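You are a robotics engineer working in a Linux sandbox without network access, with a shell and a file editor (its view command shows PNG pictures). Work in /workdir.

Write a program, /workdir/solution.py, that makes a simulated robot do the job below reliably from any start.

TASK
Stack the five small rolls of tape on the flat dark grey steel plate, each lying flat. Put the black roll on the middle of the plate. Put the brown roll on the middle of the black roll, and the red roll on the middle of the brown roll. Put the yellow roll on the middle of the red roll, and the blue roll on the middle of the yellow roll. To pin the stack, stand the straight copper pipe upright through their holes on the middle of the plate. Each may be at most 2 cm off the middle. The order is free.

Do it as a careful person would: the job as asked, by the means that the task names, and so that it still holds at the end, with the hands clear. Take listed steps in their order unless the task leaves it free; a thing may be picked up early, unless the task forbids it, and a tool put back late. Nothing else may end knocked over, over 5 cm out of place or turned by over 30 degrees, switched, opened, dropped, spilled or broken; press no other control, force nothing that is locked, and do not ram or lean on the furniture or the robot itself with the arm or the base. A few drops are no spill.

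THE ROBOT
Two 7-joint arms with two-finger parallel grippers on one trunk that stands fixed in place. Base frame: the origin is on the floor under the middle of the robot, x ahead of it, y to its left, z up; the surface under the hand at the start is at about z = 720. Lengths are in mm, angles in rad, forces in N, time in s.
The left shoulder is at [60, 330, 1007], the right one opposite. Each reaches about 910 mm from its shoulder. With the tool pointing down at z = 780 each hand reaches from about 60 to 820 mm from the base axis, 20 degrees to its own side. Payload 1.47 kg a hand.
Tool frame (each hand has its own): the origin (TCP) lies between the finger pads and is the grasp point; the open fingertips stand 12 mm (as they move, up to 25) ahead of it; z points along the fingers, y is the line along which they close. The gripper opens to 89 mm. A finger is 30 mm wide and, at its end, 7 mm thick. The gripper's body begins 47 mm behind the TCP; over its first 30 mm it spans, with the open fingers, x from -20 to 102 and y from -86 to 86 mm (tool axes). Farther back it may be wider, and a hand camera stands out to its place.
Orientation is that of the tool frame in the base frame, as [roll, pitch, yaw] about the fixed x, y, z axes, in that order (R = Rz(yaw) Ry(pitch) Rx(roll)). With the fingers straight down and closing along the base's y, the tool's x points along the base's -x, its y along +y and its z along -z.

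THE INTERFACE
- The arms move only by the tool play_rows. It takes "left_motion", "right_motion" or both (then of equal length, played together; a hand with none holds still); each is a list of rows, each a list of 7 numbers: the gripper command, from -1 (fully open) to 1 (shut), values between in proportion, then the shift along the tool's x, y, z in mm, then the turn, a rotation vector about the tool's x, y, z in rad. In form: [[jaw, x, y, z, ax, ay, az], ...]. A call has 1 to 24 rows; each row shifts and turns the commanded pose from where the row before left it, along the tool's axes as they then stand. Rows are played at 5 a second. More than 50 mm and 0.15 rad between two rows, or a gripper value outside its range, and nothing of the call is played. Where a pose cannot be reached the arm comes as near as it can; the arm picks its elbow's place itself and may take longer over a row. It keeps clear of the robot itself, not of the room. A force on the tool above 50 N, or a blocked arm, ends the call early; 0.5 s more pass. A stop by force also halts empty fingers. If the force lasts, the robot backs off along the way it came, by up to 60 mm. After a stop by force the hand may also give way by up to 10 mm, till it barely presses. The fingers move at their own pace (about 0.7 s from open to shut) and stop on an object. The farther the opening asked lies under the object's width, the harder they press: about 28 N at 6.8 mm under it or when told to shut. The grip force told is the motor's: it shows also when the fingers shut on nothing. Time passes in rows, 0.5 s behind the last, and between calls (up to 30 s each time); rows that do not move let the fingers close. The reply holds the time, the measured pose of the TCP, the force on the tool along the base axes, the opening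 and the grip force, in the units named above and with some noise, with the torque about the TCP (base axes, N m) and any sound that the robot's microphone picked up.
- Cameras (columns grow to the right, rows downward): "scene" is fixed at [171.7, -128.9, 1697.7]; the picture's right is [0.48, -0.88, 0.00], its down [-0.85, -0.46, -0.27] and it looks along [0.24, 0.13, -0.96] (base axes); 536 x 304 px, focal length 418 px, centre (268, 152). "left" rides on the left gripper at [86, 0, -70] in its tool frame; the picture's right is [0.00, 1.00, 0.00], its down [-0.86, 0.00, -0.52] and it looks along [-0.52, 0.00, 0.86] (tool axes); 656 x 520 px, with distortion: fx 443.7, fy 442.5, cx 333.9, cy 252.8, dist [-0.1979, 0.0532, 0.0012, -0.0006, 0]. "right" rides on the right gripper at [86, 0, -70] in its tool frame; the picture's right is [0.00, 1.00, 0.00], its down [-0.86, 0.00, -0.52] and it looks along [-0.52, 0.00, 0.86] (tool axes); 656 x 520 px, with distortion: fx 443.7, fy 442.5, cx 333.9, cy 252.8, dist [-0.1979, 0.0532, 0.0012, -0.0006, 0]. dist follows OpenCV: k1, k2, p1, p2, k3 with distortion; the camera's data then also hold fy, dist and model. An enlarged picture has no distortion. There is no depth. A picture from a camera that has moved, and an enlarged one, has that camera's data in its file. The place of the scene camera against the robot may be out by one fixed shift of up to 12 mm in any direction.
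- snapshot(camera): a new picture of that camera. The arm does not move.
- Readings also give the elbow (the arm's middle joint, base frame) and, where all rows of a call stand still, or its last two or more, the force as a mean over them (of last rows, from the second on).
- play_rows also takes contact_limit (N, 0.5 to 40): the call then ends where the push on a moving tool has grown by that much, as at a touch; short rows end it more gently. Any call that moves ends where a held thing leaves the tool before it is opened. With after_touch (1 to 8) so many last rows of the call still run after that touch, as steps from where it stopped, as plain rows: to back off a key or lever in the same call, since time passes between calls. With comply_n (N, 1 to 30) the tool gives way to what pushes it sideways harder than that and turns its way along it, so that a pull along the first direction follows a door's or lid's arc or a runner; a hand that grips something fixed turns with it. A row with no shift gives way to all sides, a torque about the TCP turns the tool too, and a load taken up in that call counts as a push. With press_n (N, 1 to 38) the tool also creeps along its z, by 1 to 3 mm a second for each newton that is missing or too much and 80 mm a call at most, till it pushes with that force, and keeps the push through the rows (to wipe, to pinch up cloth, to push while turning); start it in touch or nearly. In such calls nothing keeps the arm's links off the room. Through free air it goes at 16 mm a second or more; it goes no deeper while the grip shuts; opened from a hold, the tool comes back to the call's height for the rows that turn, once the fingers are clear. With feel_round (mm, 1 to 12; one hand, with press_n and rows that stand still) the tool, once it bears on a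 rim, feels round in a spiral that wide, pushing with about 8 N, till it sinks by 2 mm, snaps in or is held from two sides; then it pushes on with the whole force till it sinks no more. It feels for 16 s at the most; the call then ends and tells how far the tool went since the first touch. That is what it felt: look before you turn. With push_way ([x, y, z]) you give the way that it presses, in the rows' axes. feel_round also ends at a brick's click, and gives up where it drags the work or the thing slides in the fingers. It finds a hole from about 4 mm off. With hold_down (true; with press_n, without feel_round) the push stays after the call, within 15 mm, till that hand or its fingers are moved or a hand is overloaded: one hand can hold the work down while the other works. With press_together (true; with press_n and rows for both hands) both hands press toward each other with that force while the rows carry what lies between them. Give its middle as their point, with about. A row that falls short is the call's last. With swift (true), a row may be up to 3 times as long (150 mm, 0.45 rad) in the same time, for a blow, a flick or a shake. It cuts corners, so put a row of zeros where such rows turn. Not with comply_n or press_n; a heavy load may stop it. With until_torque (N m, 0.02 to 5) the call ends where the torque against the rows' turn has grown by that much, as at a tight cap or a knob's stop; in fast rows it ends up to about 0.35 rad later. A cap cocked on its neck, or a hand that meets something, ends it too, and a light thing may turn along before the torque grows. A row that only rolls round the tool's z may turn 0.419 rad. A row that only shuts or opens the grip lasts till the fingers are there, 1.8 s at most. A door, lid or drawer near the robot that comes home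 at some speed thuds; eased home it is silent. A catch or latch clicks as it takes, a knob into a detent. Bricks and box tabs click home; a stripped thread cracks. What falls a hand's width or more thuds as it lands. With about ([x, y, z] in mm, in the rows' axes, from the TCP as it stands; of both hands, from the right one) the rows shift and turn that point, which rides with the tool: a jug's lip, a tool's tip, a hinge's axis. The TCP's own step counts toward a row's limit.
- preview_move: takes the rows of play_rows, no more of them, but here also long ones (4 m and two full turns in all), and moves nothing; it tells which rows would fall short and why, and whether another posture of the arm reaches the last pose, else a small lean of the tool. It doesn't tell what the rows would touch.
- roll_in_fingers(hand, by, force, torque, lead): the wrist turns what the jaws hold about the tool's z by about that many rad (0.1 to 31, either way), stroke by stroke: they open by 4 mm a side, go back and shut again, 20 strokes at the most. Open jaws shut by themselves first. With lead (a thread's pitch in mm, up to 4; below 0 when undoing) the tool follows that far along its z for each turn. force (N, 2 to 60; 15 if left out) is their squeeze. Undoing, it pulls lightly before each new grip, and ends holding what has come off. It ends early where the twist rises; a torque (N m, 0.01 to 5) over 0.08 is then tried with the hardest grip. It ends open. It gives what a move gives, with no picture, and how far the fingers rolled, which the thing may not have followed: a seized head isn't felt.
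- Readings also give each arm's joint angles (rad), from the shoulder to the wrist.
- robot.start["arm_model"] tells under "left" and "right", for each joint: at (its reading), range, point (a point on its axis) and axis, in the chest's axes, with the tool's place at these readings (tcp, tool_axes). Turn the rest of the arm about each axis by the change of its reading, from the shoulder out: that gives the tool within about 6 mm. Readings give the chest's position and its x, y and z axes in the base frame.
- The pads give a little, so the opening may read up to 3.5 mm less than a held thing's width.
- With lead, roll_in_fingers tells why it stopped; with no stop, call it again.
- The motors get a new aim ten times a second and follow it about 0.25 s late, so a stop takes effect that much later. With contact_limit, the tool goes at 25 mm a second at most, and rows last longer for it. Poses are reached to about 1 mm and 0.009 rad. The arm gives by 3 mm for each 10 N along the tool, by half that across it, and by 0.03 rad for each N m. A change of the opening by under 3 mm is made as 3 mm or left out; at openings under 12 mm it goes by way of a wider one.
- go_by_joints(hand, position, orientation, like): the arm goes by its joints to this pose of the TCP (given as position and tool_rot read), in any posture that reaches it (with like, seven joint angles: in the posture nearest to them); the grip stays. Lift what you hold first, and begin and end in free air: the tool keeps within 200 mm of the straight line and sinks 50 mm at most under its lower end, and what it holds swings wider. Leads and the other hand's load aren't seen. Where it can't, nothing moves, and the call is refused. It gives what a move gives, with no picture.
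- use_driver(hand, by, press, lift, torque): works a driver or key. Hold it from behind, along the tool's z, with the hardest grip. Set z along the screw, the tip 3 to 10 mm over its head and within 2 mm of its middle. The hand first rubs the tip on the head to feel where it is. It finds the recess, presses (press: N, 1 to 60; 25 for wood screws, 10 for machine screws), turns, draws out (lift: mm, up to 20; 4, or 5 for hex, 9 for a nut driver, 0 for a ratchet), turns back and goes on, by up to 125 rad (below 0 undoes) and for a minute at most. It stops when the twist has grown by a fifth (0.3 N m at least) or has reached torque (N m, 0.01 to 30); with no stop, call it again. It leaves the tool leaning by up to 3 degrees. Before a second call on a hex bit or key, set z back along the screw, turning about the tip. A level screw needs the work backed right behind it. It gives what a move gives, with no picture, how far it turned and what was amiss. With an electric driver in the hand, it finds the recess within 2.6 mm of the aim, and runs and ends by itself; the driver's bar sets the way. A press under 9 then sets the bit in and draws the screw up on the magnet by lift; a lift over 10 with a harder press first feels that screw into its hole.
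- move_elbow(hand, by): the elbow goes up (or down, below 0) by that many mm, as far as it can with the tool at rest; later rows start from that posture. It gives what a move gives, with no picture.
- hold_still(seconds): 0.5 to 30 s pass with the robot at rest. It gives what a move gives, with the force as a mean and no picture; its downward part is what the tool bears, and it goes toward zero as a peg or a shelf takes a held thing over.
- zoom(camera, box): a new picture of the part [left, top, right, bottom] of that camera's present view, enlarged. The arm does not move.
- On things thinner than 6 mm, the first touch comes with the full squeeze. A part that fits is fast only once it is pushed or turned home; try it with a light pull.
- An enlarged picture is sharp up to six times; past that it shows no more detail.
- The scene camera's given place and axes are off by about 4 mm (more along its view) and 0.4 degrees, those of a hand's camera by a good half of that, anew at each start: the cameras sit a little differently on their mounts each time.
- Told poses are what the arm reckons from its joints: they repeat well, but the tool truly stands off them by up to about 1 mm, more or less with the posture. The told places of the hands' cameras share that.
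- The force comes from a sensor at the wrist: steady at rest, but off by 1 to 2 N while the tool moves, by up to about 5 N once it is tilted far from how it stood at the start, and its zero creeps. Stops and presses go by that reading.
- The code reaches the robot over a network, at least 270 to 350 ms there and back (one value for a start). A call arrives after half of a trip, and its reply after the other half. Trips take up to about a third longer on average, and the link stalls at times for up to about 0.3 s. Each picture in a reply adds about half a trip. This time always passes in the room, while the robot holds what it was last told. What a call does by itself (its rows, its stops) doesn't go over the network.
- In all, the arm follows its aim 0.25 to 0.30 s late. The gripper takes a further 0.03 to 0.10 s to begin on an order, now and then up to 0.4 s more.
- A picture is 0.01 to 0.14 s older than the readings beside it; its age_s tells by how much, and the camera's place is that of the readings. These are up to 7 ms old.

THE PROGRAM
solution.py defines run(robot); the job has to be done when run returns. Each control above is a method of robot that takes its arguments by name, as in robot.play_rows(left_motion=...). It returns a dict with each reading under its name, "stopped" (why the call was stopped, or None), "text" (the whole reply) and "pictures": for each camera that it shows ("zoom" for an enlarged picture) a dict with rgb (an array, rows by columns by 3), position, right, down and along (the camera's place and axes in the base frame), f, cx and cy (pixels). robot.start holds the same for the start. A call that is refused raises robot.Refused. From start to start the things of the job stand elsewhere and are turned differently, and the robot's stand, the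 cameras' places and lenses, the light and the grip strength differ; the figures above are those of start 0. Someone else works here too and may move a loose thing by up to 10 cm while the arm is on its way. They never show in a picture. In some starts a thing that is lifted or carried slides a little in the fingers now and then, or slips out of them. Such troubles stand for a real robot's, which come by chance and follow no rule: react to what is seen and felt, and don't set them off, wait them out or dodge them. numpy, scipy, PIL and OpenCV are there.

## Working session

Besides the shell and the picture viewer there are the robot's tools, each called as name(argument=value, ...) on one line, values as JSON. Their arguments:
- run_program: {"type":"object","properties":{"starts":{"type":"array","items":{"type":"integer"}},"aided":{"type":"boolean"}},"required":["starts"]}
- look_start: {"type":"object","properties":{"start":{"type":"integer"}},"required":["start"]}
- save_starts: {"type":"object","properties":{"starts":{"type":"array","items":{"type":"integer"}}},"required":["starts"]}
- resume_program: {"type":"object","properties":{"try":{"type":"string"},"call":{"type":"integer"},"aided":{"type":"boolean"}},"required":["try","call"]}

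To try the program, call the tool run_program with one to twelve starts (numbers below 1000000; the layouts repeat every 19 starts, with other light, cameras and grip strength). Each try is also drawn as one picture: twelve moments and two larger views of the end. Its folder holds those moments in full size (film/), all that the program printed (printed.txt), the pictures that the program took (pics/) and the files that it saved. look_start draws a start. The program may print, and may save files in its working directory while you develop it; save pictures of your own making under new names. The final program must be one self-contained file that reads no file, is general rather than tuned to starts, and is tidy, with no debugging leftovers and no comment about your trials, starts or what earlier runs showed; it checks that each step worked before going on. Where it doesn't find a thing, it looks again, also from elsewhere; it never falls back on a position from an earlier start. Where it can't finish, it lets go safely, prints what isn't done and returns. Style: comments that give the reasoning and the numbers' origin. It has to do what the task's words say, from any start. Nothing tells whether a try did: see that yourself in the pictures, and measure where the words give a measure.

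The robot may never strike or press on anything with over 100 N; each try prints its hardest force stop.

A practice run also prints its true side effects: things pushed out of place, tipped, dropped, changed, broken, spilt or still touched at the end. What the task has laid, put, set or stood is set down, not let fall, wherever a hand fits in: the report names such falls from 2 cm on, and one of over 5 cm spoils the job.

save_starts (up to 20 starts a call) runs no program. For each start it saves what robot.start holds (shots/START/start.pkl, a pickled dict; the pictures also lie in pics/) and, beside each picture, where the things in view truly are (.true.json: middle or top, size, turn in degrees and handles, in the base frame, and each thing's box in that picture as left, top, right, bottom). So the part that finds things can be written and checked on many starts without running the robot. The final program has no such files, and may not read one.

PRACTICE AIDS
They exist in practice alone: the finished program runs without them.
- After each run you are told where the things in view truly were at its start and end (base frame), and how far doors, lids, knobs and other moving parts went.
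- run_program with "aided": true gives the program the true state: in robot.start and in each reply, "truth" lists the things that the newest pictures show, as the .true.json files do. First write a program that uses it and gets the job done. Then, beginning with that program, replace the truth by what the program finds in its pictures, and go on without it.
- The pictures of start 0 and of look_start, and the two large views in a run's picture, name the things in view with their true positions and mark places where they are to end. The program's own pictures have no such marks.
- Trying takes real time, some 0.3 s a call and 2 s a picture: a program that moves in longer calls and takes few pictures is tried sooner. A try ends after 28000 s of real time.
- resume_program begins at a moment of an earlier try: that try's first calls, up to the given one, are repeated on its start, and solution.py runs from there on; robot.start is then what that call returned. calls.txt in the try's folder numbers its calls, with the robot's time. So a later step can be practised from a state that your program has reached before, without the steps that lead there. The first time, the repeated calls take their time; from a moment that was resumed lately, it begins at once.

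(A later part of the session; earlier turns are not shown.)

```bash
cd /workdir && ls -la . src && wc -l src/*.py && cat src/0_head.py dev.py
```

```text
.:
total 68
drwxr-xr-x  7 agent agent 4096 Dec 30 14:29 .
drwxr-xr-x 22 root  root  4096 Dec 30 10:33 ..
-rw-r--r--  1 agent agent 2471 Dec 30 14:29 base.py
-rw-r--r--  1 agent agent  708 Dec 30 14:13 dev.py
drwxr-xr-x  2 agent agent 4096 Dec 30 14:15 pics
drwxr-xr-x 10 agent agent 4096 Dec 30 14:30 runs
drwxr-xr-x 21 agent agent 4096 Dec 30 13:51 shots
-rw-r--r--  1 agent agent 4395 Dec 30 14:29 solution.py
drwxr-xr-x  2 agent agent 4096 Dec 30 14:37 src
drwxr-xr-x  3 agent agent 4096 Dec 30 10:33 start0
-rw-r--r--  1 agent agent  642 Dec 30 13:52 t_list.py
-rw-r--r--  1 agent agent  921 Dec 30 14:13 t_map.py
-rw-r--r--  1 agent agent 1471 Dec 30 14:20 t_pp.py
-rw-r--r--  1 agent agent 1355 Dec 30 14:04 t_rect.py
-rw-r--r--  1 agent agent 1562 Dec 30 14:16 t_ring.py
-rw-r--r--  1 agent agent 1516 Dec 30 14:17 t_ring2.py

src:
total 60
drwxr-xr-x 2 agent agent  4096 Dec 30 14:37 .
drwxr-xr-x 7 agent agent  4096 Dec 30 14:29 ..
-rw-r--r-- 1 agent agent  6469 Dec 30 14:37 0_head.py
-rw-r--r-- 1 agent agent  6003 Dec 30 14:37 a_cam.py
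-rw-r--r-- 1 agent agent  7980 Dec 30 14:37 b_map.py
-rw-r--r-- 1 agent agent 17775 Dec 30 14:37 c_find.py
-rw-r--r-- 1 agent agent  7667 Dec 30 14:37 d_arms.py
  157 src/0_head.py
  106 src/a_cam.py
  151 src/b_map.py
  331 src/c_find.py
  134 src/d_arms.py
  879 total
"""Stack five rolls of tape on the steel plate and pin them with the copper pipe.

Both hand cameras first survey the bench from above. Those pictures give the places of the things,
the cameras' own mounting errors and a height map of the clutter, against which every grasp and
every path is checked. Each roll is looked at again just before it is taken, measured in the
fingers, set down by touch and measured once more. The pipe goes in last: one hand takes it by an
end and turns it upright while the other hand's camera lines it up with the hole from the side.
After any setback the program puts down what it holds, surveys again and goes on from what it sees.

Lengths are in mm and angles in rad, in the base frame unless said otherwise.
"""
import itertools

import cv2
import numpy as np
from scipy import ndimage
from scipy.optimize import least_squares
from scipy.spatial.transform import Rotation as Rot

HANDS = ("left", "right")
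ORDER = ("black", "brown", "red", "yellow", "blue")
UP = np.array([0.0, 0.0, 1.0])

# The bench top's height, and the sizes of the things of the job.
TABLE = 720.0
ROLL_RADIUS, ROLL_HEIGHT = 29.0, 18.0
CORE_RADIUS = 17.8  # outer edge of a roll's white core, whose wall is 2 mm thick
PLATE_SIZE, PLATE_HEIGHT = np.array([140.0, 120.0]), 12.0
PLATE_HOLES = np.array([58.0, 48.0])  # screw holes, from the plate's middle
PIPE_RADIUS, PIPE_LENGTH = 11.0, 120.0

# The tapes' hues, as log(red / green) and log(blue / green).
HUES = {"black": (0.05, -0.03), "brown": (0.47, -0.25), "red": (1.1, -0.1),
        "yellow": (0.17, -1.45), "blue": (-0.42, 0.58)}

# The hand camera in tool axes; its columns are the picture's right, its down and its view.
CAMERA_AT = np.array([86.0, 0.0, -70.0])
CAMERA_AXES = np.array([[0.0, -0.8563, -0.5165], [1.0, 0.0, 0.0], [0.0, -0.5165, 0.8563]])
LOOK_DOWN = np.radians(31)  # the tool's lean at which that camera looks straight down
FULL_OPENING = 89.0
ROLL_OPENING, PIPE_OPENING = 75.0, 42.0  # 8 to 10 mm to spare on either side


class Setback(Exception):
    """A step didn't work, or the bench isn't as it was believed to be."""


# ---------------------------------------------------------------------------------------- geometry

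def unit(vector):
    return np.asarray(vector, float) / np.linalg.norm(vector)


def heading(angle):
    return np.array([np.cos(angle), np.sin(angle), 0.0])


def bearing(vector):
    return float(np.arctan2(vector[1], vector[0]))


def wrap(angle):
    return (angle + np.pi) % (2 * np.pi) - np.pi


def level(vector):
    return np.array([vector[0], vector[1], 0.0])


def apart(one, other):
    """Distance as seen from above."""
    return float(np.hypot(one[0] - other[0], one[1] - other[1]))


def angle_between(one, other):
    return float(np.arctan2(np.linalg.norm(np.cross(one, other)), one @ other))


def turn_onto(vector, goal):
    """The smallest rotation that brings one unit vector onto another."""
    return Rot.align_vectors([goal], [vector])[0].as_matrix()


def across(axis):
    """Two unit vectors square to an axis and to each other."""
    first = unit(np.cross([0.0, 1.0, 0.0] if abs(axis[1]) < 0.9 else [1.0, 0.0, 0.0], axis))
    return first, np.cross(axis, first)


def circle_points(centre, axis, radii, count):
    """Points on circles round an axis, indexed by angle and by radius."""
    first, second = across(axis)
    angles = np.arange(count) * 2 * np.pi / count
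    spokes = np.cos(angles)[:, None] * first + np.sin(angles)[:, None] * second
    return centre + spokes[:, None] * np.asarray(radii, float)[None, :, None]


def rod_points(start, end, radius, step=8.0):
    """Points on the skin of a cylinder."""
    ring = circle_points(np.zeros(3), unit(end - start), [radius], int(2 * np.pi * radius / step) + 4)[:, 0]
    return (np.linspace(start, end, int(np.linalg.norm(end - start) / step) + 2)[:, None] + ring).reshape(-1, 3)


def box_points(low, high, step=7.0):
    """Points on the skin of a box."""
    grid = np.stack(np.meshgrid(*[np.linspace(a, b, int((b - a) / step) + 2) for a, b in zip(low, high)]), -1)
    grid = grid.reshape(-1, 3)
    return grid[(np.isclose(grid, low) | np.isclose(grid, high)).any(1)]


def tool_axes(azimuth, lean):
    """Fingers down with the camera's side toward azimuth, then tipped by lean toward that side.

    The fingers close along a level line at any lean, so leaning gains reach without tilting
    what they take."""
    z = heading(azimuth) * np.sin(lean) - UP * np.cos(lean)
    x = heading(azimuth) * np.cos(lean) + UP * np.sin(lean)
    return np.column_stack([x, np.cross(z, x), z])


def azimuth_of(axes):
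    return bearing(np.cross(UP, axes[:, 1]))


def tip_reach(width):
    """How far the fingertips stand ahead of the TCP; the linkage carries them forward as it shuts."""
    return float(np.interp(width, [0, 22, 40, 58, 71, 80, 89], [24.5, 25, 24, 21.3, 18.3, 15.5, 12]))


def pad_drop(width, lean):
    """How far the lowest corner of the 30 mm wide pads hangs under the TCP."""
    return tip_reach(width) * np.cos(lean) + 15 * abs(np.sin(lean))


def finger_boxes(width):
    """Boxes (low corner, high corner) in tool axes round the pads, the fingers and their links."""
    tip, half = tip_reach(width), width / 2
    parts = [((-15, half, tip - 40), (15, half + 8, tip)),
             ((-8, half, tip - 40), (8, half + 14, tip - 9)),
             ((-14, half - 1, tip - 52), (14, half + 17, tip - 38)),
             ((-14, min(half, 12 + half / 2), -48), (14, half + 15, tip - 45)),
             ((-8, half + 8, tip - 85), (8, half / 1.2 + 50, tip - 52))]
    boxes = []
    for low, high in parts:
        boxes.append((np.array(low, float), np.array(high, float)))
        boxes.append((np.array([low[0], -high[1], low[2]], float), np.array([high[0], -low[1], high[2]], float)))
    return boxes


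def hand_points(width):
    """The hand's skin in tool axes, as measured in pictures that one hand took of the other."""
    boxes = finger_boxes(width) + [((-24, -52, -80), (34, 52, -47)), ((-38, -52, -150), (38, 52, -80)),
                                   ((-57, -35, -118), (-30, 35, -78))]
    camera = box_points((-15, -14, -27), (15, 14, 0)) @ CAMERA_AXES.T + CAMERA_AT
    stalk = rod_points(np.array([38.0, 0, -118]), np.array([86.0, 0, -88]), 7)
    wrist = rod_points(np.array([0.0, 0, -150]), np.array([0.0, 0, -280]), 48, 14)
    return np.concatenate([box_points(low, high) for low, high in boxes] + [camera, stalk, wrist])
import glob,pickle,json,time,sys
exec(''.join(open(f).read()+'\n\n' for f in sorted(glob.glob('/workdir/src/*.py'))))
def survey(s):
    L=pickle.load(open(f'/workdir/runs/003_start{s}/log.pkl','rb')); V={'left':[],'right':[]}
    for n,t,r in L:
        if n=='snapshot':
            (h,p),=r['pictures'].items(); v=View(p,h); v.mask_fingers(89); V[h].append(v)
    return V
def truth(s):
    return json.load(open(f'/workdir/shots/{s%19}/pics/000_scene.true.json'))['things']
def showmap(H):
    h=H[50:240,40:330][::-1,::-1]
    im=cv2.applyColorMap(np.clip((h-700)/270*255,0,255).astype('u1'),cv2.COLORMAP_TURBO); im[h==0]=128
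    return cv2.resize(im,None,fx=2.2,fy=2.2,interpolation=cv2.INTER_NEAREST)
```

```bash
cd /workdir && cat src/a_cam.py src/b_map.py
```

```text
# ---------------------------------------------------------------------------------------- pictures

class View:
    """One picture with its camera: projects base-frame points to pixels and back."""

    def __init__(self, picture, hand=None):
        self.rgb = np.ascontiguousarray(picture["rgb"][:, :, :3])
        self.hand = hand
        self.told_position = np.array(picture["position"], float)
        axes = np.column_stack([picture["right"], picture["down"], picture["along"]])
        self.told_axes = Rot.from_matrix(axes).as_matrix()
        self.position, self.axes = self.told_position, self.told_axes
        self.told_focal = np.array([picture["f"], picture.get("fy", picture["f"])], float)
        self.focal, self.bloom = self.told_focal, 0.0
        # The told centre counts from the picture's corner, OpenCV from the first pixel's middle.
        self.centre = np.array([picture["cx"], picture["cy"]], float) - 0.5
        self.dist = np.array(picture.get("dist", np.zeros(5)), float)
        self.image = self.rgb.astype(np.float32)
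        self.free = np.ones(self.rgb.shape[:2], np.uint8)

    def correct(self, error):
        """Apply the camera's errors: shift (mm) and turn (rad) in its own axes, the share by which
        its focal length is off, and by how many pixels a white edge blooms outward."""
        self.position = self.told_position + self.told_axes @ error[:3]
        self.axes = self.told_axes @ Rot.from_rotvec(error[3:6]).as_matrix()
        self.focal, self.bloom = self.told_focal * (1 + error[6]), error[7]

    def pixels(self, local):
        """Pixels of points given in the camera's axes; far off the picture for those behind it."""
        depth = np.maximum(local[..., 2], 1e-3)
        x, y = np.clip(local[..., 0] / depth, -3, 3), np.clip(local[..., 1] / depth, -3, 3)
        k1, k2, p1, p2, k3 = self.dist
        r2 = x * x + y * y
        gain = 1 + r2 * (k1 + r2 * (k2 + r2 * k3))
        gain = np.where(r2 > 1.6, 2.0, gain)  # beyond the corners the lens model may fold back
        u = x * gain + 2 * p1 * x * y + p2 * (r2 + 2 * x * x)
        v = y * gain + p1 * (r2 + 2 * y * y) + 2 * p2 * x * y
        return np.stack([u, v], -1) * self.focal + self.centre

    def project(self, points):
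        return self.pixels((np.asarray(points, float) - self.position) @ self.axes)

    def local_rays(self, pixels):
        """Rays through these pixels, in the camera's axes."""
        matrix = np.array([[self.focal[0], 0, self.centre[0]], [0, self.focal[1], self.centre[1]], [0, 0, 1]])
        flat = cv2.undistortPointsIter(np.asarray(pixels, float).reshape(-1, 1, 2), matrix, self.dist, None, None,
                                       (cv2.TERM_CRITERIA_COUNT, 20, 0))[:, 0]
        return np.column_stack([flat, np.ones(len(flat))])

    def sample(self, pixels):
        """Colours at a 2-D array of pixels, and whether each shows the room (not a finger)."""
        where = np.ascontiguousarray(pixels, np.float32)
        colours = cv2.remap(self.image, where, None, cv2.INTER_LINEAR, borderMode=cv2.BORDER_REPLICATE)
        return colours, cv2.remap(self.free, where, None, cv2.INTER_NEAREST) > 0

    def mask_fingers(self, width):
        """Blank out the hand's own fingers and their links at this opening."""
        for low, high in finger_boxes(width):
            corners = np.array(list(itertools.product(*zip(low - 2, high + 2))))
            edges = np.concatenate([np.linspace(a, b, 6) for a in corners for b in corners])
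            outline = self.pixels((edges - CAMERA_AT) @ CAMERA_AXES)
            cv2.fillConvexPoly(self.free, cv2.convexHull(np.clip(outline, -2000, 2000).astype(np.int32)), 0)


class Calibration:
    """Each hand camera's errors, from rolls that were seen from several sides and distances."""

    # What is to be expected of the errors: shift, turn, focal length and bloom.
    SPREAD = np.array([2.5, 2.5, 2.5, 0.005, 0.005, 0.005, 0.01, 0.5])

    def __init__(self):
        self.error = {hand: np.zeros(8) for hand in HANDS}
        self.sightings = []

    def add(self, ring, mark, z):
        """Note a sight of a ring at height z. Sights with the same mark are of the same, unmoved roll."""
        view = ring["view"]
        rim = view.project(circle_points(ring["centre"], ring["axis"], [ring["radius"]], 4)[:, 0])
        rays = view.local_rays(rim)
        rays[:, :2] *= view.focal / view.told_focal
        self.sightings.append((HANDS.index(view.hand), mark, z, view.told_position, view.told_axes, rays,
                               view.told_focal[0]))

    def solve(self):
        if not self.sightings:
            return
        side, marks, z, position, axes, rays, focal = (np.array(column) for column in zip(*self.sightings))
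        marks = np.unique(marks, return_inverse=True)[1]

        def misfit(scaled):
            error = (scaled.reshape(2, 8) * self.SPREAD)[side]
            eye = position + np.einsum("nij,nj->ni", axes, error[:, :3])
            local = rays.copy()
            local[..., :2] /= 1 + error[:, 6, None, None]
            way = np.einsum("nij,nkj->nki", axes @ Rot.from_rotvec(error[:, 3:6]).as_matrix(), local)
            rim = eye[:, None] + way * ((z - eye[:, 2])[:, None] / way[..., 2])[..., None]
            centre = rim.mean(1)
            pixel = np.linalg.norm(centre - eye, axis=1) / focal
            size = np.linalg.norm(rim - centre[:, None], axis=2).mean(1) - CORE_RADIUS - error[:, 7] * pixel
            off = [(c - (np.bincount(marks, c) / np.bincount(marks))[marks]) for c in centre[:, :2].T]
            # The told poses scatter by about 0.4 mm, an edge's place by a fifth of a pixel.
            return np.concatenate([off[0] / 0.4, off[1] / 0.4, size / (0.05 + 0.2 * pixel), scaled])

        start = np.concatenate([self.error[hand] / self.SPREAD for hand in HANDS])
        fit = least_squares(misfit, start, loss="soft_l1", f_scale=2.0)
        self.error = dict(zip(HANDS, fit.x.reshape(2, 8) * self.SPREAD))
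# ------------------------------------------------------------------------------- what is in the way

def sweep_heights(reference, others):
    """Points on the surfaces that a downward view shows, by plane-sweep stereo with its neighbours."""
    rows, columns, focal = 176, 232, 140.0  # about 3 mm a pixel on the bench: enough for clearances
    v, u = np.mgrid[:rows, :columns]
    local = np.stack([(u - columns / 2) / focal, (v - rows / 2) / focal, np.ones(u.shape)], -1)
    rays = local @ reference.axes.T
    rays /= -rays[..., 2:]
    # Even steps of inverse distance are even steps of parallax; a few planes lie under the bench
    # top and one on the floor, so that what is beside the bench has somewhere to match.
    above = reference.position[2]
    heights = above - 1 / np.linspace(1 / above, 1 / (above - TABLE - 275), 84)

    def prepared(view):
        # The logarithm makes dark wood and white bottles count alike.
        logs = np.log(cv2.GaussianBlur(view.image, (0, 0), 1.3) + 12)
        return np.dstack([logs, cv2.erode(view.free, np.ones((7, 7), np.uint8)).astype(np.float32)])

    def warp(image, pixels):
        out = cv2.remap(image, pixels.astype(np.float32), None, cv2.INTER_LINEAR)
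        return out[..., :3], out[..., 3] > 0.99

    def detail(logs):
        grey = logs.mean(2)
        fine = grey - cv2.blur(grey, (5, 5))
        return fine, cv2.blur(fine * fine, (5, 5))

    base, seen = warp(prepared(reference), reference.pixels(local))
    base_fine, base_power = detail(base)
    cost = np.zeros((len(others), rows, columns, len(heights)), np.float32)
    for i, other in enumerate(others):
        image = prepared(other)
        for k, z in enumerate(heights):
            colours, valid = warp(image, other.project(reference.position + rays * (above - z)))
            fine, power = detail(colours)
            # The added floor keeps grain in blank patches from counting as texture.
            unlike = cv2.blur((fine - base_fine) ** 2, (5, 5)) / (power + base_power + 0.0006)
            off_colour = np.minimum(np.abs(colours - base).mean(2) / 0.35, 1)
            valid = cv2.erode(valid.astype(np.uint8), np.ones((3, 3), np.uint8)) > 0
            cost[i, :, :, k] = np.where(valid, np.minimum(unlike, 1) + off_colour, np.nan)
    known = np.isfinite(cost)
    count = known.sum(0)
    # Half the mean and half the best neighbour: one neighbour may have the point hidden.
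    volume = 0.5 * np.where(known, cost, 0).sum(0) / np.maximum(count, 1) + 0.5 * np.where(known, cost, 2).min(0)
    volume = np.where(count > 0, volume, 0.6).astype(np.float32)
    volume[~seen] = 0

    total = np.zeros_like(volume)
    for costs, sums in ((volume, total), (volume.transpose(1, 0, 2), total.transpose(1, 0, 2))):
        for order in (range(len(costs)), range(len(costs) - 1, -1, -1)):
            path = np.zeros_like(costs[0])
            for i in order:  # semi-global matching: small steps in height are cheap, jumps dear
                best = np.minimum(path, 2.5)
                best[:, 1:] = np.minimum(best[:, 1:], path[:, :-1] + 0.25)
                best[:, :-1] = np.minimum(best[:, :-1], path[:, 1:] + 0.25)
                path = costs[i] + best
                path -= path.min(1, keepdims=True)
                sums[i] += path
    index = np.clip(total.argmin(2), 1, len(heights) - 2)
    before, at, after = (np.take_along_axis(total, index[..., None] + d, 2)[..., 0] for d in (-1, 0, 1))
    fraction = np.clip(0.5 * (before - after) / np.maximum(before + after - 2 * at, 1e-6), -0.5, 0.5)
    z = np.interp(index + fraction, np.arange(len(heights)), heights)
    good = seen & (np.take_along_axis(count, index[..., None], 2)[..., 0] > 0)
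    return dict(view=reference, focal=focal, good=good, drop=above - z,
                points=reference.position + rays * (above - z)[..., None])


def compare_depth(sweep, points):
    """For each point: whether this sweep confirms it, and whether it sees clean through it."""
    view, (rows, columns) = sweep["view"], sweep["good"].shape
    local = (points - view.position) @ view.axes
    u = np.round(local[:, 0] / local[:, 2] * sweep["focal"] + columns / 2).astype(int)
    v = np.round(local[:, 1] / local[:, 2] * sweep["focal"] + rows / 2).astype(int)
    inside = (u >= 0) & (u < columns) & (v >= 0) & (v < rows)
    u, v = np.clip(u, 0, columns - 1), np.clip(v, 0, rows - 1)
    inside &= sweep["good"][v, u]
    drop = view.position[2] - points[:, 2]
    slack = 3 + drop * drop / 20000  # about one plane of the sweep
    nearest = ndimage.minimum_filter(np.where(sweep["good"], sweep["drop"], 0), 3)
    return inside & (np.abs(sweep["drop"][v, u] - drop) < slack), inside & (nearest[v, u] > drop + 2 * slack)


CELL = 4.0
GRID = np.stack(np.meshgrid(np.arange(0, 1120, CELL), np.arange(-800, 800, CELL), indexing="ij"), -1)
LOW = TABLE + 22  # the stereo can't tell anything lower than this from the bench top


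def cells(points):
    index = np.floor((points[..., :2] - GRID[0, 0]) / CELL + 0.5).astype(int)
    return np.clip(index[..., 0], 0, GRID.shape[0] - 1), np.clip(index[..., 1], 0, GRID.shape[1] - 1)


def height_map(sweeps):
    """The height of every grid cell that the sweeps agree on; 0 beside the bench or where unseen."""
    kept = []
    for sweep in sweeps:
        points = sweep["points"][sweep["good"]]
        points = points[points[:, 2] > TABLE - 30]
        verdicts = [compare_depth(other, points) for other in sweeps if other is not sweep]
        agree, through = np.sum(verdicts, 0)
        kept.append(points[(agree >= 1) & (agree >= through)])
    points = np.concatenate(kept)
    i, j = cells(points)
    order = np.lexsort((-points[:, 2], i * GRID.shape[1] + j))
    i, j, z = i[order], j[order], points[order, 2]
    # A cell takes its second highest point, and no more than five cells near it reach,
    # so that lone mismatches don't count.
    twice = (i[1:] == i[:-1]) & (j[1:] == j[:-1])
    height = np.zeros(GRID.shape[:2])
    np.maximum.at(height, (i[1:][twice], j[1:][twice]), z[1:][twice])
    height = np.minimum(height, ndimage.rank_filter(height, -5, size=5))

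    # A tall thing may go on behind itself or out of the pictures. There, everything counts as
    # filled up to the lowest height that some sweep saw clean through.
    tall = height > TABLE + 60
    doubtful = tall | ((height == 0) & (ndimage.distance_transform_edt(~tall) * CELL < 50))
    places = GRID[doubtful]
    ceiling = np.full(len(places), TABLE + 270)
    for z in np.arange(TABLE + 255, TABLE, -15):
        column = np.column_stack([places, np.full(len(places), z)])
        ceiling[np.any([compare_depth(sweep, column)[1] for sweep in sweeps], 0)] = z
    height[doubtful] = np.maximum(height[doubtful], ceiling - 35)  # less the slack of seeing through
    return height


class Obstacles:
    """A height map grown by several margins, to tell how near a set of points comes to anything."""

    MARGINS = (0, 3, 6, 10, 15, 22)

    def __init__(self, height):
        self.grown = []
        for margin in self.MARGINS:
            span = int(np.ceil(margin / CELL))
            out = np.hypot(*np.mgrid[-span:span + 1, -span:span + 1]) * CELL
            ball = np.sqrt(np.maximum(margin ** 2 - out ** 2, 0))
            self.grown.append(ndimage.grey_dilation(height, footprint=out <= margin + 1, structure=ball))

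    def clearance(self, points):
        """The widest margin that the points keep; below 0, how deep they reach into something."""
        where = cells(points)
        for margin, grown in zip(self.MARGINS[::-1], self.grown[::-1]):
            depth = (grown[where] - points[:, 2]).max()
            if depth <= 0:
                return margin
        return -depth

    def lift_needed(self, points):
        """By how much the points must rise (or may sink) to pass over everything with the widest margin."""
        return float((np.maximum(self.grown[-1][cells(points)], LOW) - points[:, 2]).max())
```

```bash
cd /workdir && cat src/c_find.py
```

```text
# -------------------------------------------------------------------------------- finding the things

def log_colours(colours):
    return np.log(np.asarray(colours, np.float32) + 6)


def chroma(colours):
    """log(red / green) and log(blue / green): the same in light and shade."""
    logs = log_colours(colours)
    return np.stack([logs[..., 0] - logs[..., 1], logs[..., 2] - logs[..., 1]], -1)


def moved(image, offset):
    """The image read at each cell plus an offset (rows, columns)."""
    move = np.float32([[1, 0, -offset[1]], [0, 1, -offset[0]]])
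    return cv2.warpAffine(image, move, image.shape[1::-1], flags=cv2.INTER_NEAREST)


def top_view(view, z, middle, half, step):
    """The picture redrawn to scale on the level plane at z: colours, validity and each cell's place."""
    offsets = np.arange(-half, half + step / 2, step)
    places = np.stack(np.meshgrid(middle[0] + offsets, middle[1] + offsets, [z], indexing="ij"), -1)[:, :, 0]
    colours, valid = view.sample(view.project(places))
    return colours, valid, places


def footprint(view, z):
    """Where the view's axis meets the plane at z."""
    return view.position + view.axes[:, 2] * (z - view.position[2]) / min(view.axes[2, 2], -0.3)


def peaks(score, floor, spacing, most):
    i, j = np.nonzero((score > floor) & (score == ndimage.maximum_filter(score, spacing)))
    return [(i[k], j[k]) for k in np.argsort(-score[i, j])[:most]]


def steepest(rise, positions):
    """Sub-step place and size of the highest value in each row."""
    index = np.clip(rise.argmax(1), 1, rise.shape[1] - 2)
    before, at, after = (rise[np.arange(len(rise)), index + d] for d in (-1, 0, 1))
    shift = np.clip(0.5 * (before - after) / np.minimum(before + after - 2 * at, -1e-9), -1, 1)
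    return np.interp(index + shift, np.arange(len(positions)), positions), at


def core_edge(view, centre, axis, reach):
    """Pixels along the outer edge of a roll's white core, searched within reach (mm) of the guess."""
    pixel = np.linalg.norm(centre - view.position) / view.focal[0]
    radii = CORE_RADIUS + np.arange(-reach - 1.5, reach + 1.6, 0.15)
    pixels = view.project(circle_points(centre, axis, radii, 72))
    colours, valid = view.sample(pixels)
    # The core is the only part that is bright in all three channels, whatever the tape's colour.
    white = colours.min(2)
    fall = -ndimage.gaussian_filter1d(white, max(0.3, 0.5 * pixel) / 0.15, axis=1, order=1, mode="nearest")
    radius, strength = steepest(fall[:, 10:-10], radii[10:-10])
    good = valid.all(1) & (strength > max(0.3 * np.percentile(strength, 70), 0.3))
    spokes = circle_points(np.zeros(3), axis, [1.0], 72)[:, 0]
    return view.project(centre + spokes * radius[:, None])[good]


def ring_radii(view, rays, centre, axis):
    """How far from the ring's axis each ray meets the ring's plane."""
    rays = rays @ view.axes.T
    hits = view.position + rays * (((centre - view.position) @ axis) / (rays @ axis))[:, None]
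    return np.linalg.norm(hits - centre, axis=1)


def fit_ring(view, centre, axis=UP, reach=4.0, free=False):
    """Fit a roll's upper face near a guess: in the guess's plane, or with free height and tilt.

    Returns None unless much of the core's edge is seen on one circle, with plain tape round it."""
    centre, axis = np.array(centre, float), unit(axis)
    pixel = np.linalg.norm(centre - view.position) / view.focal[0]
    true_radius = CORE_RADIUS + view.bloom * pixel
    for window in (reach, min(reach, 2.5), 1.5):
        edge = core_edge(view, centre, axis, window)
        if len(edge) < 24:
            return None
        rays = view.local_rays(edge)
        first, second = across(axis)

        def shape(x):
            middle = centre + x[0] * first + x[1] * second
            if free:
                return middle + x[2] * axis, unit(axis + (x[3] * first + x[4] * second) / CORE_RADIUS), true_radius
            return middle, axis, true_radius + x[2]

        def misfit(x):
            middle, normal, radius = shape(x)
            return np.append(ring_radii(view, rays, middle, normal) - radius, 0.02 * x[2:])

        fit = least_squares(misfit, np.zeros(5 if free else 3), loss="cauchy", f_scale=window / 6)
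        centre, axis, radius = shape(fit.x)
    support = np.sum(np.abs(fit.fun[:len(rays)]) < 0.25 + 0.4 * pixel) / 72
    radii = np.array([CORE_RADIUS - 0.9, 21, 23, 25]) * radius / true_radius
    colours, valid = view.sample(view.project(circle_points(centre, axis, radii, 72)))
    colours = colours[valid.all(1)]
    if support < 0.4 or len(colours) < 24:
        return None
    core, tape = np.median(colours[:, 0], 0), np.median(colours[:, 1:], (0, 1))
    mottle = np.median(np.abs(log_colours(colours[:, 1:]) - log_colours(tape)).mean(2))
    colour = min(HUES, key=lambda name: np.linalg.norm(chroma(tape) - HUES[name]))
    # Brass fittings show a bright rim too, but a yellow one; white things have no darker tape round it.
    white_core = chroma(core)[1] > (-0.6 if colour == "yellow" else -0.4)
    darker = (log_colours(core) - log_colours(tape)).max() > (0.65 if colour == "black" else 0.4)
    if mottle > 0.2 or not white_core or not darker or np.linalg.norm(chroma(tape) - HUES[colour]) > 0.7:
        return None
    return dict(view=view, centre=centre, axis=axis, radius=radius, excess=radius - true_radius,
                support=support, colour=colour)


def find_rings(view, z, middle=None, half=330.0):
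    """Rolls lying flat with their upper face near height z, anywhere in the view or near middle."""
    step = 1.25
    colours, valid, places = top_view(view, z, footprint(view, z) if middle is None else middle, half, step)
    white = np.log(cv2.GaussianBlur(colours, (0, 0), 0.7).min(2) + 10)
    bright = cv2.dilate(white, np.ones((3, 3), np.uint8))
    # Count the directions in which a white core lies just inside darker tape.
    votes = np.zeros(white.shape, np.float32)
    for angle in np.arange(24) * np.pi / 12:
        way = heading(angle) / step
        tape = np.maximum(moved(white, 21.5 * way), moved(white, 25 * way))
        contrast = np.clip((moved(bright, (CORE_RADIUS - 1) * way) - tape) / 0.4, -0.5, 1)
        votes += contrast * moved(valid.astype(np.float32), 25 * way) / 24
    rings = [fit_ring(view, places[peak]) for peak in peaks(cv2.GaussianBlur(votes, (0, 0), 1), 0.42, 21, 14)]
    return [ring for ring in rings if ring and abs(ring["excess"]) < 1.8]


def triangulate(rings):
    """The point where the lines of sight to these rings come nearest to each other."""
    eyes = np.array([ring["view"].position for ring in rings])
    ways = np.array([unit(ring["centre"] - ring["view"].position) for ring in rings])
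    square = np.eye(3) - ways[:, :, None] * ways[:, None, :]
    return np.linalg.solve(square.sum(0), np.einsum("nij,nj->i", square, eyes))


def rings_in_stereo(views, heights):
    """Rolls that at least two views of one station agree on in place, colour and size."""
    found = []
    for z in heights:
        rings = [ring for view in views for ring in find_rings(view, z)]
        while rings:
            first = rings[0]
            same = [ring["colour"] == first["colour"] and apart(ring["centre"], first["centre"]) < 12 for ring in rings]
            group = list({id(ring["view"]): ring for ring in itertools.compress(rings, same)}.values())
            rings = [ring for ring, taken in zip(rings, same) if not taken]
            if len(group) < 2:
                continue
            centre = triangulate(group)
            eye = group[0]["view"].position[2]
            radius = np.mean([ring["radius"] for ring in group]) * (eye - centre[2]) / (eye - z)
            if (abs(centre[2] - z) < 35 and abs(radius - CORE_RADIUS - 0.3) < 0.9
                    and all(apart(centre, other["centre"]) > 12 for other in found)):
                found.append(dict(centre=centre, colour=first["colour"], rings=group))
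    return found


def strongest_cluster(finds, radius, weight):
    """The finds that lie together where they weigh most."""
    groups = [[other for other in finds if apart(other["centre"], find["centre"]) < radius] for find in finds]
    return max(groups, key=lambda group: sum(map(weight, group)), default=[])


def plate_holes(turn):
    axes = np.array([heading(turn), heading(turn + np.pi / 2)])
    return (np.array([(1, 1), (1, -1), (-1, -1), (-1, 1)]) * PLATE_HOLES) @ axes


def dark_dots(colours, valid, step):
    """0 to 1: how much darker each cell is than everything just outside a screw hole's size."""
    grey = log_colours(cv2.GaussianBlur(colours, (0, 0), 1.5 / step)).mean(2)
    around = np.min([moved(grey, 7.5 / step * heading(angle)) for angle in np.arange(8) * np.pi / 4], 0)
    return (np.clip((around - grey) / 0.45, 0, 1) * valid).astype(np.float32), grey


def find_plate(view, middle=None, half=300.0):
    """The plate, known by a dark screw hole in each corner of a grey face: middle, turn and score."""
    step = 1.5
    z = TABLE + PLATE_HEIGHT
    colours, valid, places = top_view(view, z, footprint(view, z) if middle is None else middle, half, step)
    dots, grey = dark_dots(colours, valid, step)
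    # The widened dots forgive the steps in the turn; the sharp ones still mark the best place.
    dots = 0.75 * cv2.dilate(dots, np.ones((3, 3), np.uint8)) + 0.25 * cv2.GaussianBlur(dots, (0, 0), 1)
    tint = chroma(cv2.GaussianBlur(colours, (0, 0), 2.0))
    steel = np.clip((0.5 - np.abs(tint[..., 0] - tint[..., 1])) / 0.2, 0, 1) * valid
    best = None
    for turn in np.radians(np.arange(0, 180, 2.0)):
        holes = plate_holes(turn)
        score = sum(moved(dots, hole / step) for hole in holes)
        peak = np.unravel_index(score.argmax(), score.shape)
        if score[peak] <= (best["score"] if best else 2.3):
            continue
        # Print and the gaps in a coil of cable make dark dots too, but not on one even, grey face.
        border = np.linspace(holes, np.roll(holes, 1, 0), 7)[1:-1].reshape(-1, 3)
        i, j = np.clip(np.round(peak + border[:, :2] / step).astype(int), 0, len(grey) - 1).T
        if steel[i, j].mean() > 0.5 and np.median(np.abs(grey[i, j] - np.median(grey[i, j]))) < 0.2:
            best = dict(centre=places[peak], turn=turn, score=float(score[peak]))
    return best


def plate_in_place(view, plate):
    """Whether two or more of the plate's holes show where they were; a near view can't hold all four."""
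    colours, valid, places = top_view(view, plate["centre"][2], plate["centre"], 100, 1.5)
    dots = dark_dots(colours, valid, 1.5)[0]
    return sum(dots[np.linalg.norm(places - plate["centre"] - hole, axis=2) < 5].max() > 0.6
               for hole in plate_holes(plate["turn"])) >= 2


def copper_likeness(colours):
    """0 for wood, steel, brass and red things, up to 1 for copper, whose red is about twice its green."""
    red, blue = np.moveaxis(chroma(colours), -1, 0)
    return (np.clip((red - 0.3) / 0.2, 0, 1) * np.clip((1.15 - red) / 0.2, 0, 1)
            * np.clip((-blue - 0.25) / 0.2, 0, 1) * np.clip((blue + 0.5 + 1.2 * red) / 0.2, 0, 1)).astype(np.float32)


def pipe_candidates(view, middle=None, half=330.0):
    """Lying pipes: copper-coloured bars of the pipe's size with something else all round them."""
    step = 2.0
    z = TABLE + PIPE_RADIUS
    colours, valid, places = top_view(view, z, footprint(view, z) if middle is None else middle, half, step)
    colours = cv2.GaussianBlur(colours, (0, 0), 0.7)
    tint = chroma(colours)
    # Warm light on the wood must not pass for copper, so the bar is judged against its surroundings.
    warmth = np.clip(tint[..., 0] - tint[..., 1], 0, 1.3) * valid
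    copper = copper_likeness(colours) * valid
    a, b = np.mgrid[-40:41, -40:41] * step
    scores, turns = [], np.radians(np.arange(0, 180, 6.0))
    for turn in turns:
        along, aside = a * np.cos(turn) + b * np.sin(turn), b * np.cos(turn) - a * np.sin(turn)

        def mean(image, where):
            return cv2.filter2D(image.astype(np.float32), -1, (where / where.sum()).astype(np.float32),
                                borderType=cv2.BORDER_CONSTANT)

        thirds = [(np.abs(along - at) < 17) & (np.abs(aside) < 9) for at in (-39, 0, 39)]
        flanks = [(np.abs(along) < 55) & (np.abs(aside - at) < 4) for at in (-19, 19)]
        contrast = np.min([mean(warmth, part) for part in thirds], 0) - np.max([mean(warmth, f) for f in flanks], 0)
        scores.append(np.minimum(contrast, mean(copper, thirds[0] | thirds[1] | thirds[2])))
    best, which = np.max(scores, 0), np.argmax(scores, 0)
    return [dict(centre=places[peak], axis=heading(turns[which[peak]]), score=float(best[peak]))
            for peak in peaks(best, 0.15, 31, 3)]


def pipe_picture(view, centre, axis, along, aside):
    """The picture redrawn on the plane that holds the pipe's axis and faces the camera."""
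    side = unit(np.cross(axis, centre - view.position))
    points = centre + along[:, None, None] * axis + aside[None, :, None] * side
    colours, valid = view.sample(view.project(points))
    # Hue counts more than brightness: shine runs along the pipe in streaks that mimic its edges.
    features = np.dstack([chroma(colours), 0.25 * log_colours(colours).mean(2)])
    return features, copper_likeness(colours) * valid, valid, side


def fit_pipe_sides(view, centre, axis, span=(-55.0, 55.0), reach=8.0):
    """Shift and turn a guessed pipe, across this view, onto its two outlines: centre and axis, or None.

    Only the part of the pipe within span (mm from its middle) is looked at."""
    step = 0.25
    along = np.arange(span[0], span[1], 1.5)
    aside = np.arange(-reach - 17, reach + 17, step)
    features, copper, valid, side = pipe_picture(view, centre, axis, along, aside)
    pixel = np.linalg.norm(centre - view.position) / view.focal[0]
    rise = ndimage.gaussian_filter1d(features, max(0.5, 0.8 * pixel) / step, axis=1, order=1) / step
    warmer = rise[..., 0] - rise[..., 1]  # the hue gets warmer on entering the pipe
    # The square root lets a long faint outline outweigh a short strong edge behind the pipe.
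    edges = [np.sqrt(np.maximum(np.linalg.norm(rise, axis=2) + 0.5 * sign * warmer, 0)) * valid for sign in (1, -1)]
    edges = [ndimage.gaussian_filter1d(edge, 0.4 / step, axis=1) for edge in edges]
    filled = ndimage.uniform_filter1d(copper, int(18 / step), axis=1)
    shifts = np.arange(-reach, reach + step, max(step, reach / 32))
    share = (along - span[0]) / (span[1] - span[0])
    lines = shifts[:, None, None] * (1 - share) + shifts[None, :, None] * share

    def on_lines(image, offset):
        return image[np.arange(len(along)), np.round((lines + offset - aside[0]) / step).astype(int)].mean(2)

    inside = on_lines(filled, 0)
    # The soldered sleeve round the pipe's middle is about 1 mm thicker all round.
    outline = np.max([np.sqrt(on_lines(edges[0], -half) * on_lines(edges[1], half))
                      for half in PIPE_RADIUS + np.array([-0.3, 0.1, 0.5, 0.9])], 0)
    i, j = np.unravel_index((outline * (0.5 + inside)).argmax(), inside.shape)
    if inside[i, j] < 0.3 or outline[i, j] < 1.25 * np.median(edges[0][valid]):
        return None
    first, last = centre + span[0] * axis + shifts[i] * side, centre + span[1] * axis + shifts[j] * side
    axis = unit(last - first)
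    return first - span[0] * axis, axis


def fit_pipe_end(view, centre, axis, reach=15.0):
    """How far along the axis the pipe's end (the one that the axis points to) lies from the guess."""
    step = 0.25
    along = PIPE_LENGTH / 2 + np.arange(-reach - 4, reach + 4, step)
    ray = unit(centre + axis * PIPE_LENGTH / 2 - view.position)
    slant = (ray @ axis) / np.linalg.norm(np.cross(ray, axis))
    profile = []
    for aside in np.linspace(-8, 8, 9):
        # The rim's nearer half shows as an arc that bulges or dips with the slant of the view.
        bulge = np.sqrt(PIPE_RADIUS ** 2 - aside ** 2) * slant
        features, _, valid, _ = pipe_picture(view, centre, axis, along + bulge, np.array([aside]))
        rise = ndimage.gaussian_filter1d(features[:, 0], 0.7 / step, axis=0, order=1) / step
        profile.append(np.sqrt(np.maximum(np.linalg.norm(rise, axis=1) - 0.5 * (rise[:, 0] - rise[:, 1]), 0))
                       * valid[:, 0])
    profile = np.mean(profile, 0)[16:-16]
    (place,), (strength,) = steepest(profile[None], along[16:-16])
    return place - PIPE_LENGTH / 2 if strength > 1.6 * np.median(profile) + 0.02 else None


def meet_plane(view, centre, axis, point, normal):
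    """Slide a fitted pipe along the lines of sight onto a plane that it is known to lie in."""
    ends = []
    for sign in (-1, 1):
        ray = centre + sign * axis * PIPE_LENGTH / 2 - view.position
        ends.append(view.position + ray * ((point - view.position) @ normal) / (ray @ normal))
    return (ends[0] + ends[1]) / 2, unit(ends[1] - ends[0])


def fit_lying_pipe(view, centre, axis):
    """Refine a pipe on the bench; it counts only with both outlines and two ends a pipe's length apart."""
    for reach in (10.0, 3.0):
        sides = fit_pipe_sides(view, centre, axis, reach=reach)
        if sides is None:
            return None
        centre, axis = meet_plane(view, *sides, centre, UP)
        ahead, behind = (fit_pipe_end(view, centre, sign * axis, reach=reach * 1.5 + 3) for sign in (1, -1))
        if ahead is None or behind is None or abs(ahead + behind) > 7:
            return None
        centre = centre + axis * (ahead - behind) / 2
    return dict(centre=centre, axis=axis)


def find_pipes(view, middle=None, half=330.0):
    fits = [fit_lying_pipe(view, found["centre"], found["axis"]) for found in pipe_candidates(view, middle, half)]
    return [fit for fit in fits if fit]
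```

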